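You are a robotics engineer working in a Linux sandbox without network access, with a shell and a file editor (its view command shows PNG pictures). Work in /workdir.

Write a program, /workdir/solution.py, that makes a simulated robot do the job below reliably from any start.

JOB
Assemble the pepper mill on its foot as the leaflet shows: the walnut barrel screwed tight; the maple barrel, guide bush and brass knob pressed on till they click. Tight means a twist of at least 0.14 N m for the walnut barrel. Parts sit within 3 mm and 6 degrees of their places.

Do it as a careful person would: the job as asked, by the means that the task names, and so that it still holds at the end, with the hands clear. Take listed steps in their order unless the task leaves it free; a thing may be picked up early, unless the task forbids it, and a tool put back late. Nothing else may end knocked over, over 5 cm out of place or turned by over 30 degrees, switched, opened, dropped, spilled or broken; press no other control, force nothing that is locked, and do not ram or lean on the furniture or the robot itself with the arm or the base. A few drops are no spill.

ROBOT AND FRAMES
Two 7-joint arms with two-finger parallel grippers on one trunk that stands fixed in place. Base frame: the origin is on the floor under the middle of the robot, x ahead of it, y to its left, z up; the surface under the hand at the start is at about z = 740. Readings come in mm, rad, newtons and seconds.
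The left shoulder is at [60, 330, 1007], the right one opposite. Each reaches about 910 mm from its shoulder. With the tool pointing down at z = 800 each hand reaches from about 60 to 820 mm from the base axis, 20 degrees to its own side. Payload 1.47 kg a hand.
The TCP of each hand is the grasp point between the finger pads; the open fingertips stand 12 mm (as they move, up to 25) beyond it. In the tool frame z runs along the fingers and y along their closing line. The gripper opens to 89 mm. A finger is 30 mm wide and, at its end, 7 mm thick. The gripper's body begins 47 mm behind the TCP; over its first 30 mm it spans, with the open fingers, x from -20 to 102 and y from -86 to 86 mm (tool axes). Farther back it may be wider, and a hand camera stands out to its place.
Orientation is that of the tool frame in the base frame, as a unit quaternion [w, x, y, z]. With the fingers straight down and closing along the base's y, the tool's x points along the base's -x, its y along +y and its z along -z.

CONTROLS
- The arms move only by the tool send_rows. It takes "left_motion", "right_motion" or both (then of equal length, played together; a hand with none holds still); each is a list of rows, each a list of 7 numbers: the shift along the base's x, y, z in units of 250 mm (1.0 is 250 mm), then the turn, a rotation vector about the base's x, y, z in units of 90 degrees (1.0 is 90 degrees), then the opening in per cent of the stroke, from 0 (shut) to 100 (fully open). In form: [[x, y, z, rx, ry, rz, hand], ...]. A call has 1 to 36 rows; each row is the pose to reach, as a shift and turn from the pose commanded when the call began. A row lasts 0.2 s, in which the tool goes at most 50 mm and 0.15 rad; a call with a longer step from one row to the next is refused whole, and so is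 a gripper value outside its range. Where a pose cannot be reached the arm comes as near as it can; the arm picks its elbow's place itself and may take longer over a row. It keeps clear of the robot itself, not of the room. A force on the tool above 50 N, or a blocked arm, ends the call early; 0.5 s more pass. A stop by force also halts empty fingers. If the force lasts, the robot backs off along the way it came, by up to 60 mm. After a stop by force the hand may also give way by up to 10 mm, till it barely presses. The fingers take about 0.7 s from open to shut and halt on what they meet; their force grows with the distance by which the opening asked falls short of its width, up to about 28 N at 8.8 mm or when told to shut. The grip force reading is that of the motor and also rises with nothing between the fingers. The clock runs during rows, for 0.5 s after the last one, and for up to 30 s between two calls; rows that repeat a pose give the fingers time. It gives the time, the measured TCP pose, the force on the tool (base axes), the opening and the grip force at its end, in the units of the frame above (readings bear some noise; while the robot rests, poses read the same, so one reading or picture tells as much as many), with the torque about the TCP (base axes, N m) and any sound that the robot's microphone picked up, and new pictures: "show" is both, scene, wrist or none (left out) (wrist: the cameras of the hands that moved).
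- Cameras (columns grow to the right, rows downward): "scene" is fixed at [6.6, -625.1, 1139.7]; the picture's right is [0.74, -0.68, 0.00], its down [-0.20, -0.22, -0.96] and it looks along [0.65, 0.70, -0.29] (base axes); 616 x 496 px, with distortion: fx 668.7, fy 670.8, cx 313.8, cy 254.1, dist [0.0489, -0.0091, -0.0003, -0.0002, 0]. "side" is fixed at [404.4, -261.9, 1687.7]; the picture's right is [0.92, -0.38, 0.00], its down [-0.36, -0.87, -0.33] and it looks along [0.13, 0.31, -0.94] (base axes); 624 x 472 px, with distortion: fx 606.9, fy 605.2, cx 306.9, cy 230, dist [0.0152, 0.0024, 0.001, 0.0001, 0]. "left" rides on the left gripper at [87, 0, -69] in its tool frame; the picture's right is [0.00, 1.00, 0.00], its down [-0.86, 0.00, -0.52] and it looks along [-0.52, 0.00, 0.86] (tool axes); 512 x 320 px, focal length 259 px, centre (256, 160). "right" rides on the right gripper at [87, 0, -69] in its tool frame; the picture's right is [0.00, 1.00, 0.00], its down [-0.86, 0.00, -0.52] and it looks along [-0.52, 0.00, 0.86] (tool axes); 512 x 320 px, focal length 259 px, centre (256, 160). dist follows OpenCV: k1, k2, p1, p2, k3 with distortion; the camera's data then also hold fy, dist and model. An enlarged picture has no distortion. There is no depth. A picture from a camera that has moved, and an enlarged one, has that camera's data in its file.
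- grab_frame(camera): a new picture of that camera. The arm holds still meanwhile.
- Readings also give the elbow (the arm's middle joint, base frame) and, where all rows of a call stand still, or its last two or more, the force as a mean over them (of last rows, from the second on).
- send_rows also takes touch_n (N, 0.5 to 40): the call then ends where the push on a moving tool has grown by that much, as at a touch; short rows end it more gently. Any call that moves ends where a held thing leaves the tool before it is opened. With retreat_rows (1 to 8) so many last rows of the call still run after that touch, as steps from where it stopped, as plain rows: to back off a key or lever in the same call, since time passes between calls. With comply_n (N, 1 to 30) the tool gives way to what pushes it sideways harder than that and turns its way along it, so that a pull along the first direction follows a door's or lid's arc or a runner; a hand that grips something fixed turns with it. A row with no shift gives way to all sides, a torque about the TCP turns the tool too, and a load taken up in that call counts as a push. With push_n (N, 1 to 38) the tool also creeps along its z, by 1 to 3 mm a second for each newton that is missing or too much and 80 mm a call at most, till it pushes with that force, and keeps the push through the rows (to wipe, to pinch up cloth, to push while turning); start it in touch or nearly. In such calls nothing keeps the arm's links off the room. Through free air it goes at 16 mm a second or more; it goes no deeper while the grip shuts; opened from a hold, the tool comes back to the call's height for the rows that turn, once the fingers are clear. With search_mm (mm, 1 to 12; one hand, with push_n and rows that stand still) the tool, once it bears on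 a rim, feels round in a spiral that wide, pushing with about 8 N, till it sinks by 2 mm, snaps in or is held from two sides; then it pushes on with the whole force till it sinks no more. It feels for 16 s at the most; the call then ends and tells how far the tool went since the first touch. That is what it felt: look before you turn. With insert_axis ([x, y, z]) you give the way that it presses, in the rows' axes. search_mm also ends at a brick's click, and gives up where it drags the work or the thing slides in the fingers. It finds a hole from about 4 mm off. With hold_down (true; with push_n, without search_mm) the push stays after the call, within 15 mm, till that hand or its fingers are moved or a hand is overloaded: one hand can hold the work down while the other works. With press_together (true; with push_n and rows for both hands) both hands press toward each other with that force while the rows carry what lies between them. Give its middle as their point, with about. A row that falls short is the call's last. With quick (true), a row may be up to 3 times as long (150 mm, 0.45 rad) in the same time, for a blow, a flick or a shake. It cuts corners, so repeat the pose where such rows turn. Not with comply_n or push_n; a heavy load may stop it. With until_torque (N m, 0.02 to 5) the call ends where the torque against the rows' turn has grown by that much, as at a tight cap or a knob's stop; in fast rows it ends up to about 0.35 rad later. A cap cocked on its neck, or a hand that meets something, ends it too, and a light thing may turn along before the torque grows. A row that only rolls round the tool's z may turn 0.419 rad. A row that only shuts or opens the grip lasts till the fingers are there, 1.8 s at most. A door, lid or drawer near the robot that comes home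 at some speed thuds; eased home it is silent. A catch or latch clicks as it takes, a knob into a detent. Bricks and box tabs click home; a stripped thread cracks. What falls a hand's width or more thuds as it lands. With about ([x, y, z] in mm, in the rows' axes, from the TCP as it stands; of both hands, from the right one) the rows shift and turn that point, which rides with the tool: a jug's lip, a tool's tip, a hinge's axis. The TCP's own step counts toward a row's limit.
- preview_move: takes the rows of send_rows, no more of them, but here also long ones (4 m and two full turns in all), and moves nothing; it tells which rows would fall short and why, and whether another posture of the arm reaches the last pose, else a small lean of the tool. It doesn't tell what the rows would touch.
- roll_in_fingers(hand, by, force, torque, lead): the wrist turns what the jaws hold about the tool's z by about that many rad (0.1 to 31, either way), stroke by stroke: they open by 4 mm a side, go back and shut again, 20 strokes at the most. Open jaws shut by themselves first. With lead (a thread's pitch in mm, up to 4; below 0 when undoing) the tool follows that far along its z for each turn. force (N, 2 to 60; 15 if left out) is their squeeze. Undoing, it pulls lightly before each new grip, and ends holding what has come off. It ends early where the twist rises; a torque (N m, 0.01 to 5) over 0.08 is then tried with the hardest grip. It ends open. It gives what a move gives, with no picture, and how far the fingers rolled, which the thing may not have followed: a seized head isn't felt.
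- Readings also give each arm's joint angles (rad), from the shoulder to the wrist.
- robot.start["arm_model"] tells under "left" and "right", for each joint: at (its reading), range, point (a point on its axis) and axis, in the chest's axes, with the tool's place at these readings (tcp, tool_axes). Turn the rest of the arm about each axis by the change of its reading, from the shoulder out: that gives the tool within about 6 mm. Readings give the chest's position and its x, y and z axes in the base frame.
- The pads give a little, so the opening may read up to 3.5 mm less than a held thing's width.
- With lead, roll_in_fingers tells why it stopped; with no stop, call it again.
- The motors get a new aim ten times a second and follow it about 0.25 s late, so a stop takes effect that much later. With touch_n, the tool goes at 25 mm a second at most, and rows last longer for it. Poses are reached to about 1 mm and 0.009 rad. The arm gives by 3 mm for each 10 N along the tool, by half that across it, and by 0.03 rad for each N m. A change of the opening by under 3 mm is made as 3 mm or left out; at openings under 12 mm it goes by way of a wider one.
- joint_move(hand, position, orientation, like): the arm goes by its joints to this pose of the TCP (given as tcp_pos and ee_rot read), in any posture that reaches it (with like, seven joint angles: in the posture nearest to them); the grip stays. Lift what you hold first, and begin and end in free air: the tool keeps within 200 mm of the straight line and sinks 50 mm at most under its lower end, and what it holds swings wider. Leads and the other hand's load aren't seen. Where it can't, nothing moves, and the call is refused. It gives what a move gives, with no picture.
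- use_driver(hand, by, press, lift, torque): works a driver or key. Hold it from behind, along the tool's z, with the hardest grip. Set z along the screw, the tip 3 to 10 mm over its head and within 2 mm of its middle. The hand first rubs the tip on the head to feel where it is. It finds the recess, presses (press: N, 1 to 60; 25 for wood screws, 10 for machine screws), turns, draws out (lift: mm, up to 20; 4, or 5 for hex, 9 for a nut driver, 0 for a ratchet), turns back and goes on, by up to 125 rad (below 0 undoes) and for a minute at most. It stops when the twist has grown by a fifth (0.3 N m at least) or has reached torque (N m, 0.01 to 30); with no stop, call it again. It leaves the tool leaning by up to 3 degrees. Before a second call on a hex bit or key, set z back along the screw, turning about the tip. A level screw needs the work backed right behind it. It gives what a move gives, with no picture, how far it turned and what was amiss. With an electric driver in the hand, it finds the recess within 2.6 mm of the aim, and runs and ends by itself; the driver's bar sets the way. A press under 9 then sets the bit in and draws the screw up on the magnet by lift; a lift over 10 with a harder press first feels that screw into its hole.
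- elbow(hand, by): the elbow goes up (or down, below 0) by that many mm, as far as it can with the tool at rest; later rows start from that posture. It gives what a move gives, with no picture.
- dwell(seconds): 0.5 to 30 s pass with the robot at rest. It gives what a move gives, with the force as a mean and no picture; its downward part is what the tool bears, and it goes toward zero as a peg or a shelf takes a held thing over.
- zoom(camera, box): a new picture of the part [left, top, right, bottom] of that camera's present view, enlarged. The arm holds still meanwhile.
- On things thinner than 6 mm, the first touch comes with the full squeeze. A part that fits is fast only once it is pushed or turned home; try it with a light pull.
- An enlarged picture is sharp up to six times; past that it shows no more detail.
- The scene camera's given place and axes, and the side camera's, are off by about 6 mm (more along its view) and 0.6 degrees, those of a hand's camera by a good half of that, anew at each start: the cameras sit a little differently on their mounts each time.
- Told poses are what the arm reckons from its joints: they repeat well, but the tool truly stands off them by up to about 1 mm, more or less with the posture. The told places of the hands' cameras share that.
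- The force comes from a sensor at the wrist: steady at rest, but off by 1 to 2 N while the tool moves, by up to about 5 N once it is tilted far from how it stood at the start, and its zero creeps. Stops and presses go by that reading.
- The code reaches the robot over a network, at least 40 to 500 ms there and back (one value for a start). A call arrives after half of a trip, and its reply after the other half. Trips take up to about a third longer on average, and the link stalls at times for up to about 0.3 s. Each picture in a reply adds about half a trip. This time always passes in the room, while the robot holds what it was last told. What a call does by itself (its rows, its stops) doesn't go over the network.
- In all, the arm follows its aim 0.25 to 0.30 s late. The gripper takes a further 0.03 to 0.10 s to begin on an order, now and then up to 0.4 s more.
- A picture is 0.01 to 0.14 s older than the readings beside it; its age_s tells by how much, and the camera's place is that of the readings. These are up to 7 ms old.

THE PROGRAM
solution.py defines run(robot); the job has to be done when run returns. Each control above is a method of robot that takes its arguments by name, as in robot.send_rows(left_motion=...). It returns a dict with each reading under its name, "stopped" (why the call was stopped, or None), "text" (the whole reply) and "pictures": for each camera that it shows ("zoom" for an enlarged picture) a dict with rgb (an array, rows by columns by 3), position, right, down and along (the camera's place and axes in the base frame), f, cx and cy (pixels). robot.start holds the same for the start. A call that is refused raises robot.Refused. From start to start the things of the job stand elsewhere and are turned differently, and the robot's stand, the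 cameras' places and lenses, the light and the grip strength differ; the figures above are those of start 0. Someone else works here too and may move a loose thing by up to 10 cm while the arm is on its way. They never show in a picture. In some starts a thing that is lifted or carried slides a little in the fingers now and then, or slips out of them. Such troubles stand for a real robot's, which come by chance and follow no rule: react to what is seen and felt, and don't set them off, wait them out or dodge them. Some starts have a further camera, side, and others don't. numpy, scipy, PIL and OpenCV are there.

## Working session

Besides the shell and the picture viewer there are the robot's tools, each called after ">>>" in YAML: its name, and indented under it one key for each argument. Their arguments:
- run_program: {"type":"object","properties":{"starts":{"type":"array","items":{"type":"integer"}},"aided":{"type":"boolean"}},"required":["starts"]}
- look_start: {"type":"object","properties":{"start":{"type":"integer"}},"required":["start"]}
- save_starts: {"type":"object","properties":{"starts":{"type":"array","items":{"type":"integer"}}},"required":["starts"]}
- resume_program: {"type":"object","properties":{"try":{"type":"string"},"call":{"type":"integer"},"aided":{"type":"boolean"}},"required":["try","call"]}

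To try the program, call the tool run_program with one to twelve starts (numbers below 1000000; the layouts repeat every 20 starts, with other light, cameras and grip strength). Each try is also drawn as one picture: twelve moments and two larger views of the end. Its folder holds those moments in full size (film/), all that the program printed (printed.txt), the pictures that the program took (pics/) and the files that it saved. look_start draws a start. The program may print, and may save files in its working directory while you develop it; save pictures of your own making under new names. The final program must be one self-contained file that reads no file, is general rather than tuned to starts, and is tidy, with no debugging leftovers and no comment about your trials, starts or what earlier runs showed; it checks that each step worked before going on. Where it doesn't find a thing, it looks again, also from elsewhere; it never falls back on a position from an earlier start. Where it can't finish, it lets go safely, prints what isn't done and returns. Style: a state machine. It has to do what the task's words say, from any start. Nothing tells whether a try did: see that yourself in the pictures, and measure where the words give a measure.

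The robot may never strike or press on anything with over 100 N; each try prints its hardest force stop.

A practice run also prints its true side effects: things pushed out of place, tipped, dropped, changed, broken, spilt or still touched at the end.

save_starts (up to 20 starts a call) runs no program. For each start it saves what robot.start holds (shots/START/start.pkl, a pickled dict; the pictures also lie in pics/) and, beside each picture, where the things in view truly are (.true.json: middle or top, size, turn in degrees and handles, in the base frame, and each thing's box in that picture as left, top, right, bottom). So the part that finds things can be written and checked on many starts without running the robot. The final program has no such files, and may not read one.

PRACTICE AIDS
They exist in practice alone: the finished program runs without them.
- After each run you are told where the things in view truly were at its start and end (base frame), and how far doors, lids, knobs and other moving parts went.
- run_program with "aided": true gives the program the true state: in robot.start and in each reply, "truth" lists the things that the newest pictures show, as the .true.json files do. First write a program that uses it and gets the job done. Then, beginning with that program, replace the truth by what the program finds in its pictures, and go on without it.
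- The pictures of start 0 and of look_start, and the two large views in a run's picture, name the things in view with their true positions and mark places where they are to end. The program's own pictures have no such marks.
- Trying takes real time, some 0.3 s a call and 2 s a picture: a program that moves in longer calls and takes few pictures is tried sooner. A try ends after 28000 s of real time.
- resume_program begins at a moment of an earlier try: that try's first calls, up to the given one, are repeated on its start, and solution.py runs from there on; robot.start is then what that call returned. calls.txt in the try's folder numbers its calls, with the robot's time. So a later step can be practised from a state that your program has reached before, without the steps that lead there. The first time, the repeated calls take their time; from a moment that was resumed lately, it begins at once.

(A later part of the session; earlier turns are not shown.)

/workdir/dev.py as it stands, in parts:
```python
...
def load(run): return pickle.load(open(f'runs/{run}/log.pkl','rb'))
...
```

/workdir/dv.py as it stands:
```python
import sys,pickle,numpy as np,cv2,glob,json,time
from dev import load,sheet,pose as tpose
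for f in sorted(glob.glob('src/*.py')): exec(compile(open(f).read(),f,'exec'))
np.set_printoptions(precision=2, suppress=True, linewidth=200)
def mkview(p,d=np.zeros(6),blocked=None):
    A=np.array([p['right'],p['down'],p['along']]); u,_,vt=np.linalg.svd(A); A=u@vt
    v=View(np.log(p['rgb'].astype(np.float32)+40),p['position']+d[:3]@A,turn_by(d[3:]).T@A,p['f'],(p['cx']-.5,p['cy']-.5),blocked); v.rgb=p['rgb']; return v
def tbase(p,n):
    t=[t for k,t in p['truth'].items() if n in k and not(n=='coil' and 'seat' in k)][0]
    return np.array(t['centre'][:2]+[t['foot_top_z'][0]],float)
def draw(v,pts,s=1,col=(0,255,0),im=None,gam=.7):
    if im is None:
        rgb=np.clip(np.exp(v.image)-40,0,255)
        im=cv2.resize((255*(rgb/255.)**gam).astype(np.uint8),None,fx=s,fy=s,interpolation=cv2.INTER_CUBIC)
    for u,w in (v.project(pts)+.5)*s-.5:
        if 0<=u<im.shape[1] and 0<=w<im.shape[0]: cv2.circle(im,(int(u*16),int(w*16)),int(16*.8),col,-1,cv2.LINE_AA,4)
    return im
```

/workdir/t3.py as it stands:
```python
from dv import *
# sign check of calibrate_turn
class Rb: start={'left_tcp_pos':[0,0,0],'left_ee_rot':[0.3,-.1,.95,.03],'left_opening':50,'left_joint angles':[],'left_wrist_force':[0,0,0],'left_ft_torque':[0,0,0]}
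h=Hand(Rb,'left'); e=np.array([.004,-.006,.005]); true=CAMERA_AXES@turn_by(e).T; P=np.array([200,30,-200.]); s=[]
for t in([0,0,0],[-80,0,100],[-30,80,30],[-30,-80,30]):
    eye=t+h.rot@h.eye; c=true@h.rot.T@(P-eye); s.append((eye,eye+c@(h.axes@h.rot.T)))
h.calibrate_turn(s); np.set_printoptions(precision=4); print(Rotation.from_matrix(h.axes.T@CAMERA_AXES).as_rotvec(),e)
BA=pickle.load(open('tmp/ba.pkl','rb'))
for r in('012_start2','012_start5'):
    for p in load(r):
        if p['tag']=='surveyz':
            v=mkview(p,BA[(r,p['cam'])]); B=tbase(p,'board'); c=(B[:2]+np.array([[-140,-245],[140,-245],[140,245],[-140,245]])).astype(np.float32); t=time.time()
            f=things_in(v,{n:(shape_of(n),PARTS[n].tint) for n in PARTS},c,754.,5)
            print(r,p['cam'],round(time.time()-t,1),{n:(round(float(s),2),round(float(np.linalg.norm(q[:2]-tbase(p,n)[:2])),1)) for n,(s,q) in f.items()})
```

```bash
cd /workdir && grep "^press" runs/010_start1/printed.txt | tail -n +31 | cut -c1-150 | head -64; ls runs/010_start1 runs/010_start1/pics | head -30; cat runs/010_start1/calls.txt | head -5; python3 t3.py 2>&1 | head -1
```

```text
press 0 right t 494.1 [563.7  -1.8 906. ] F [-0.7, 1.0, -0.5] T [-0.09, -0.1, -0.05] op 30.8 gf 27.6 stop  []
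press 1 right t 495.4 [563.8  -1.8 906.1] F [-0.6, 1.0, -0.5] T [-0.08, -0.1, -0.05] op 30.8 gf 27.9 stop  []
press 2 right t 496.6 [563.8  -1.9 905.3] F [-0.4, 1.1, 0.6] T [-0.08, -0.11, -0.05] op 30.8 gf 28.2 stop  []
press 3 right t 497.9 [563.9  -1.9 905.1] F [-0.1, 1.1, 2.3] T [-0.07, -0.08, -0.04] op 30.8 gf 28.0 stop  []
press 4 right t 499.2 [563.9  -2.  903.1] F [-0.4, 1.2, -0.3] T [-0.1, -0.12, -0.06] op 30.8 gf 28.0 stop  []
press 5 right t 500.5 [563.8  -1.9 902. ] F [-0.4, 1.3, -0.2] T [-0.12, -0.12, -0.06] op 30.8 gf 27.8 stop  []
press 6 right t 501.8 [563.8  -1.9 902. ] F [-0.4, 1.3, -0.2] T [-0.12, -0.11, -0.05] op 30.8 gf 27.9 stop  []
press 7 right t 503.1 [564.   -1.7 901.4] F [-0.6, 1.4, 1.0] T [-0.11, -0.11, -0.06] op 30.8 gf 28.0 stop  []
press 8 right t 504.4 [564.1  -1.7 901.3] F [-0.6, 1.1, 2.4] T [-0.06, -0.09, -0.04] op 30.8 gf 28.2 stop  []
press 9 right t 505.7 [563.9  -1.7 901.2] F [-0.6, 1.1, 3.8] T [-0.07, -0.12, -0.07] op 30.8 gf 28.2 stop  []
press 10 right t 507.0 [564.4  -1.4 901.2] F [-1.1, 0.7, 5.3] T [-0.02, -0.05, -0.04] op 30.8 gf 28.1 stop  []
press 11 right t 508.2 [564.4  -1.1 901. ] F [-0.9, 0.8, 6.5] T [-0.07, -0.04, -0.04] op 30.8 gf 27.8 stop  []
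press 12 right t 509.5 [564.4  -1.  901. ] F [-0.7, 0.8, 6.4] T [-0.04, -0.01, -0.03] op 30.8 gf 27.9 stop  []
press 13 right t 510.8 [564.3  -1.  900.8] F [-1.0, 1.1, 8.1] T [-0.05, -0.02, -0.05] op 30.8 gf 27.9 stop  []
press 14 right t 512.1 [564.3  -1.  900.8] F [-1.1, 0.9, 10.0] T [-0.08, 0.02, -0.02] op 30.8 gf 27.9 stop  []
press 15 right t 513.4 [564.4  -1.  900.8] F [-1.1, 0.9, 9.8] T [-0.06, 0.02, -0.03] op 30.8 gf 27.7 stop  []
press 16 right t 514.7 [564.5  -0.9 900.7] F [-1.9, 0.4, 11.5] T [-0.06, 0.03, -0.04] op 30.8 gf 28.1 stop  []
press 17 right t 516.0 [564.6  -0.8 900.7] F [-2.5, 0.1, 13.3] T [-0.1, 0.04, -0.04] op 30.8 gf 28.5 stop  []
press 18 right t 517.3 [564.8  -0.7 900.7] F [-3.1, -0.5, 15.0] T [-0.11, 0.07, -0.03] op 30.8 gf 28.4 stop  []
press 19 right t 518.5 [564.7  -0.6 900.6] F [-2.8, -0.4, 14.9] T [-0.1, 0.09, -0.01] op 30.8 gf 27.9 stop  []
press 20 right t 519.8 [564.9  -0.5 900.6] F [-3.9, -0.8, 16.7] T [-0.13, 0.05, -0.05] op 30.8 gf 28.1 stop  []
press 21 right t 521.1 [565.4  -0.2 900.7] F [-4.2, -1.4, 18.0] T [-0.09, 0.08, -0.03] op 30.8 gf 27.5 stop  []
press 22 right t 522.4 [565.2  -0.4 900.6] F [-3.4, -0.5, 19.1] T [-0.06, 0.03, -0.04] op 30.8 gf 27.6 stop  []
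press 23 right t 523.7 [565.2  -0.4 900.6] F [-3.5, -0.4, 19.1] T [-0.06, 0.02, -0.05] op 30.8 gf 28.1 stop  []
press 24 right t 525.0 [565.5  -0.2 900.6] F [-4.2, -1.2, 21.1] T [-0.09, 0.09, -0.04] op 30.8 gf 28.0 stop  []
press 25 right t 526.3 [565.5  -0.2 900.5] F [-4.1, -0.9, 22.7] T [-0.1, 0.12, -0.04] op 30.8 gf 27.5 stop  []
press 26 right t 527.6 [565.7  -0.1 900.5] F [-4.6, -1.2, 24.2] T [-0.11, 0.14, -0.06] op 30.8 gf 27.5 stop  []
press 27 right t 528.9 [565.8   0.  900.5] F [-5.1, -1.6, 25.7] T [-0.12, 0.2, -0.04] op 30.8 gf 28.0 stop  []
press 28 right t 530.2 [565.9   0.  900.5] F [-4.9, -1.4, 25.7] T [-0.12, 0.2, -0.03] op 30.8 gf 28.1 stop  []
press 29 right t 531.5 [566.2   0.2 900.4] F [-5.6, -2.1, 27.3] T [-0.09, 0.24, -0.03] op 30.8 gf 28.0 stop  []
press 0 left t 637.2 [566.2  10.5 946.5] F [0.0, 0.2, 2.1] T [0.02, 0.0, 0.0] op 0.0 gf 22.4 stop  []
press 1 left t 638.5 [566.2  10.7 946.3] F [-0.2, 0.1, 2.6] T [0.03, -0.02, 0.01] op 0.0 gf 21.7 stop  []
press 2 left t 639.8 [566.4  10.8 946.1] F [-0.2, 0.1, 3.6] T [0.03, -0.01, 0.0] op 0.0 gf 21.6 stop  []
press 3 left t 641.1 [566.8  10.7 945.9] F [-0.5, 0.2, 4.9] T [0.04, 0.0, 0.0] op 0.0 gf 22.2 stop  []
press 4 left t 642.4 [566.8  10.7 945.9] F [-0.5, 0.2, 4.9] T [0.03, 0.01, 0.0] op 0.0 gf 21.8 stop  []
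press 5 left t 643.7 [566.8  10.5 945.9] F [-0.4, 0.6, 6.3] T [0.02, 0.02, -0.01] op 0.0 gf 22.1 stop  []
press 6 left t 645.0 [567.5  10.8 945.3] F [-1.0, 0.7, 7.3] T [0.02, 0.0, 0.0] op 0.0 gf 22.3 stop  []
press 7 left t 646.3 [567.2  10.4 945.3] F [-0.8, 1.0, 7.7] T [0.04, -0.02, 0.01] op 0.0 gf 21.2 stop  []
press 8 left t 647.6 [567.2  10.8 945.2] F [-0.8, 0.7, 8.7] T [0.03, -0.01, 0.0] op 0.0 gf 22.5 stop  []
press 9 left t 648.9 [567.5  10.7 945.1] F [-1.1, 0.9, 9.9] T [0.01, 0.01, -0.01] op 0.0 gf 22.0 stop  []
press 10 left t 650.1 [567.5  10.7 945.1] F [-1.2, 0.9, 10.0] T [0.01, -0.01, 0.01] op 0.0 gf 22.1 stop  []
press 11 left t 651.4 [567.8  10.1 945.2] F [-1.1, 1.4, 11.3] T [-0.01, 0.02, -0.01] op 0.0 gf 22.6 stop  []
press 12 left t 652.7 [567.8  10.6 945.1] F [-1.3, 1.1, 12.5] T [0.0, 0.01, -0.01] op 0.0 gf 21.8 stop  []
press 13 left t 654.0 [567.9  10.7 944.9] F [-1.4, 1.0, 13.5] T [0.0, 0.02, -0.01] op 0.0 gf 21.8 stop  []
press 14 left t 655.3 [567.9  10.7 944.9] F [-1.4, 1.1, 13.5] T [-0.02, 0.0, 0.0] op 0.0 gf 22.6 stop  []
press 15 left t 656.6 [568.4  10.2 944.9] F [-1.7, 1.1, 15.0] T [0.03, 0.03, -0.02] op 0.0 gf 21.8 stop  []
press 16 left t 657.9 [568.4  10.4 944.8] F [-1.9, 1.2, 16.1] T [0.01, 0.03, -0.01] op 0.0 gf 22.3 stop  []
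press 17 left t 659.2 [568.6  10.4 944.7] F [-2.0, 1.2, 17.4] T [0.0, 0.04, -0.01] op 0.0 gf 22.2 stop  []
press 18 left t 660.5 [568.7  10.4 944.7] F [-1.9, 1.1, 17.3] T [0.0, 0.04, -0.02] op 0.0 gf 22.1 stop  []
press 19 left t 661.7 [569.   10.4 944.5] F [-2.1, 1.3, 18.5] T [-0.02, 0.04, -0.02] op 0.0 gf 21.9 stop  []
press 20 left t 663.0 [568.8  10.1 944.4] F [-1.8, 1.8, 19.8] T [-0.02, 0.04, -0.01] op 0.0 gf 22.0 stop  []
press 21 left t 664.3 [569.5   9.9 944.4] F [-2.2, 1.6, 20.7] T [-0.06, 0.07, -0.03] op 0.0 gf 22.3 stop  []
press 22 left t 665.6 [569.5   9.9 944.3] F [-2.2, 1.6, 20.7] T [-0.05, 0.06, -0.03] op 0.0 gf 21.8 stop  []
press 23 left t 666.9 [569.6  10.1 944.2] F [-2.3, 1.6, 22.0] T [-0.05, 0.05, -0.02] op 0.0 gf 22.3 stop  []
press 24 left t 668.2 [569.9  10.1 944. ] F [-2.3, 1.8, 23.1] T [-0.08, 0.07, -0.03] op 0.0 gf 22.3 stop  []
press 25 left t 669.5 [569.9  10.2 944. ] F [-2.3, 1.8, 22.9] T [-0.09, 0.06, -0.03] op 0.0 gf 22.1 stop  []
press 26 left t 670.8 [569.8   9.9 943.9] F [-2.1, 2.4, 24.5] T [-0.09, 0.04, -0.02] op 0.0 gf 21.4 stop  []
press 27 left t 672.0 [569.9  10.3 943.4] F [-2.3, 2.1, 25.2] T [-0.1, 0.04, -0.02] op 0.0 gf 22.0 stop  []
press 28 left t 673.3 [570.1  10.  943.4] F [-2.2, 2.5, 25.5] T [-0.12, 0.04, -0.02] op 0.0 gf 21.9 stop  []
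press 29 left t 674.6 [570.4  10.3 943. ] F [-2.5, 2.5, 26.1] T [-0.15, 0.04, -0.02] op 0.0 gf 22.2 stop  []
runs/010_start1:
calls.txt
film
film.png
log.pkl
pics
printed.txt
solution.py

runs/010_start1/pics:
313_zoom.json
313_zoom.png
314_scene.json
314_scene.png
323_scene.json
323_scene.png
324_scene.json
324_scene.png
330_right.json
330_right.png
331_zoom.json
331_zoom.png
340_zoom.json
340_zoom.png
341_scene.json
341_scene.png
343_scene.json
343_scene.png
350_zoom.json
350_zoom.png
1 2.1 s send_rows
2 2.2 s grab_frame
3 3.2 s send_rows
4 5.5 s send_rows
5 6.7 s send_rows
[-0.0038  0.0058 -0.0048] [ 0.004 -0.006  0.005]
```

```bash
cd /workdir && df -h . | tail -1; cat runs/012_start2/pics/$(ls runs/012_start2/pics | grep zoom.json | head -1); echo; python3 - <<'E'
import pickle,numpy as np,glob,json
from dev import load
L=load('012_start2'); p=[p for p in L if p['tag']=='surveyz'][0]
print({k:(v if k not in('rgb','truth','state') else getattr(v,'shape','')) for k,v in p.items()})
for k,t in p['truth'].items(): print(t)
s=pickle.load(open('shots/3/start.pkl','rb')); print(s.keys())
E
cat t2.py | head -40
```

```text
/dev/vda        252G  2.0G   80G   3% /
{"position": [394.0, 214.5, 1101.4], "right": [-0.0031, 1.0, 0.0008], "down": [0.8573, 0.0022, 0.5148], "along": [0.5148, 0.0024, -0.8573], "f": 414.2, "cx": 256.0, "cy": 224.0, "age_s": 0.112}
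{'position': array([ 394. ,  214.5, 1101.4]), 'right': array([-0.,  1.,  0.]), 'down': array([0.86, 0.  , 0.51]), 'along': array([ 0.51,  0.  , -0.86]), 'f': 414.2, 'cx': 256.0, 'cy': 224.0, 'age_s': 0.112, 'rgb': (320, 512, 3), 'tag': 'surveyz', 'cam': 'left', 'state': '', 'truth': ''}
{'name': 'mill foot', 'centre': [610.0, 105.0, 766.0], 'size': [57.0, 57.0, 24.0], 'yaw': -90.0, 'tilt': 0, 'foot_top_z': [754.0, 778.0]}
{'name': 'grinder shaft', 'centre': [660.0, 200.0, 830.0], 'size': [22.0, 22.0, 167.0], 'yaw': -90.0, 'tilt': 0, 'foot_top_z': [747.0, 914.0]}
{'name': 'coil spring', 'centre': [485.0, 195.0, 761.0], 'size': [12.0, 12.0, 14.0], 'yaw': -90.0, 'tilt': 0, 'foot_top_z': [754.0, 768.0]}
{'name': 'ring burr', 'centre': [485.0, 285.0, 765.0], 'size': [32.0, 32.0, 23.0], 'yaw': -90.0, 'tilt': 0, 'foot_top_z': [754.0, 777.0]}
{'name': 'blue spring seat', 'centre': [575.0, 205.0, 758.0], 'size': [28.0, 27.0, 8.0], 'yaw': -90.0, 'tilt': 0, 'foot_top_z': [754.0, 762.0]}
{'name': 'purple band', 'centre': [485.0, 5.0, 758.0], 'size': [47.0, 47.0, 8.0], 'yaw': -90.0, 'tilt': 0, 'foot_top_z': [754.0, 762.0]}
{'name': 'domed mill head', 'centre': [590.0, -90.0, 771.0], 'size': [55.0, 55.0, 34.0], 'yaw': -90.0, 'tilt': 0, 'foot_top_z': [754.0, 788.0]}
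{'name': 'steel collar', 'centre': [565.0, 0.0, 758.0], 'size': [26.0, 25.0, 8.0], 'yaw': -90.0, 'tilt': 0, 'foot_top_z': [754.0, 762.0]}
{'name': 'walnut barrel', 'centre': [655.0, 0.0, 788.0], 'size': [55.0, 55.0, 69.0], 'yaw': -90.0, 'tilt': 0, 'foot_top_z': [754.0, 823.0]}
{'name': 'maple barrel', 'centre': [655.0, 290.0, 775.0], 'size': [53.0, 53.0, 42.0], 'yaw': -90.0, 'tilt': 0, 'foot_top_z': [754.0, 796.0]}
{'name': 'guide bush', 'centre': [485.0, -85.0, 762.0], 'size': [32.0, 32.0, 16.0], 'yaw': -90.0, 'tilt': 0, 'foot_top_z': [754.0, 770.0]}
{'name': 'brass knob', 'centre': [565.0, 290.0, 763.0], 'size': [20.0, 20.0, 19.0], 'yaw': -90.0, 'tilt': 0, 'foot_top_z': [754.0, 773.0]}
{'name': 'assembly board', 'centre': [570.0, 105.0, 747.0], 'size': [480.0, 270.0, 14.0], 'yaw': -90.0, 'tilt': 0, 'foot_top_z': [740.0, 754.0]}
dict_keys(['stopped', 'text', 'time', 'left_tcp_pos', 'left_ee_rot', 'left_wrist_force', 'left_ft_torque', 'left_opening', 'left_grip_force', 'left_joint angles', 'left_elbow', 'right_tcp_pos', 'right_ee_rot', 'right_wrist_force', 'right_ft_torque', 'right_opening', 'right_grip_force', 'right_joint angles', 'right_elbow', 'chest position', 'chest axes', 'pictures', 'arm_model'])
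from dv import *
T={n:[] for n in OUTLINES}; S={n:Shape(o) for n,o in OUTLINES.items()}
S['shaft']=Shape([(0,0),(10.85,0),(10.85,3.7),(5.55,14),(3,14),(3,30),(0,30)])
for s in range(20):
    st=pickle.load(open(f'shots/{s}/start.pkl','rb')); tr={t['name']:t for t in json.load(open(f'shots/{s}/pics/000_scene.true.json'))['things']}
    V=[mkview(st['pictures'][h]) for h in('left','right')]; c=find_board(V,754.); 
    print(s,c.mean(0)-tr['assembly board']['centre'][:2],np.linalg.norm(c[1]-c[0]).round(),np.linalg.norm(c[2]-c[1]).round(),end=' | ')
    for v in V:
        for n in S:
            P=tbase(dict(truth=tr),n); P[2]=754; px=v.project(P+S[n].top*UP)
            if v.inside(px,12) and px[1]<190 and abs(px[0]-256)<150:
                q,sh=locate(S[n],v,pose_of(P),[4,4,2,.003,.003]); T[n].append(np.r_[tint_of(drawn_area(S[n],q,v),v),sh])
print()
for n in T: print(n,len(T[n]),np.median(T[n],0),np.std(T[n],0),np.min(T[n],0)[3].round(2))
```

```bash
cd /workdir && ls src build.sh 2>&1; grep -n "turn_by(-answer" src/e_hand.py
```

```text
ls: cannot access 'build.sh': No such file or directory
src:
a_head.py
b_shapes.py
c_vision.py
d_survey.py
e_hand.py
218:        turn, tips = turn_by(-answer[3:] @ self.rot).T, np.array([0, 0, 15.0])
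```

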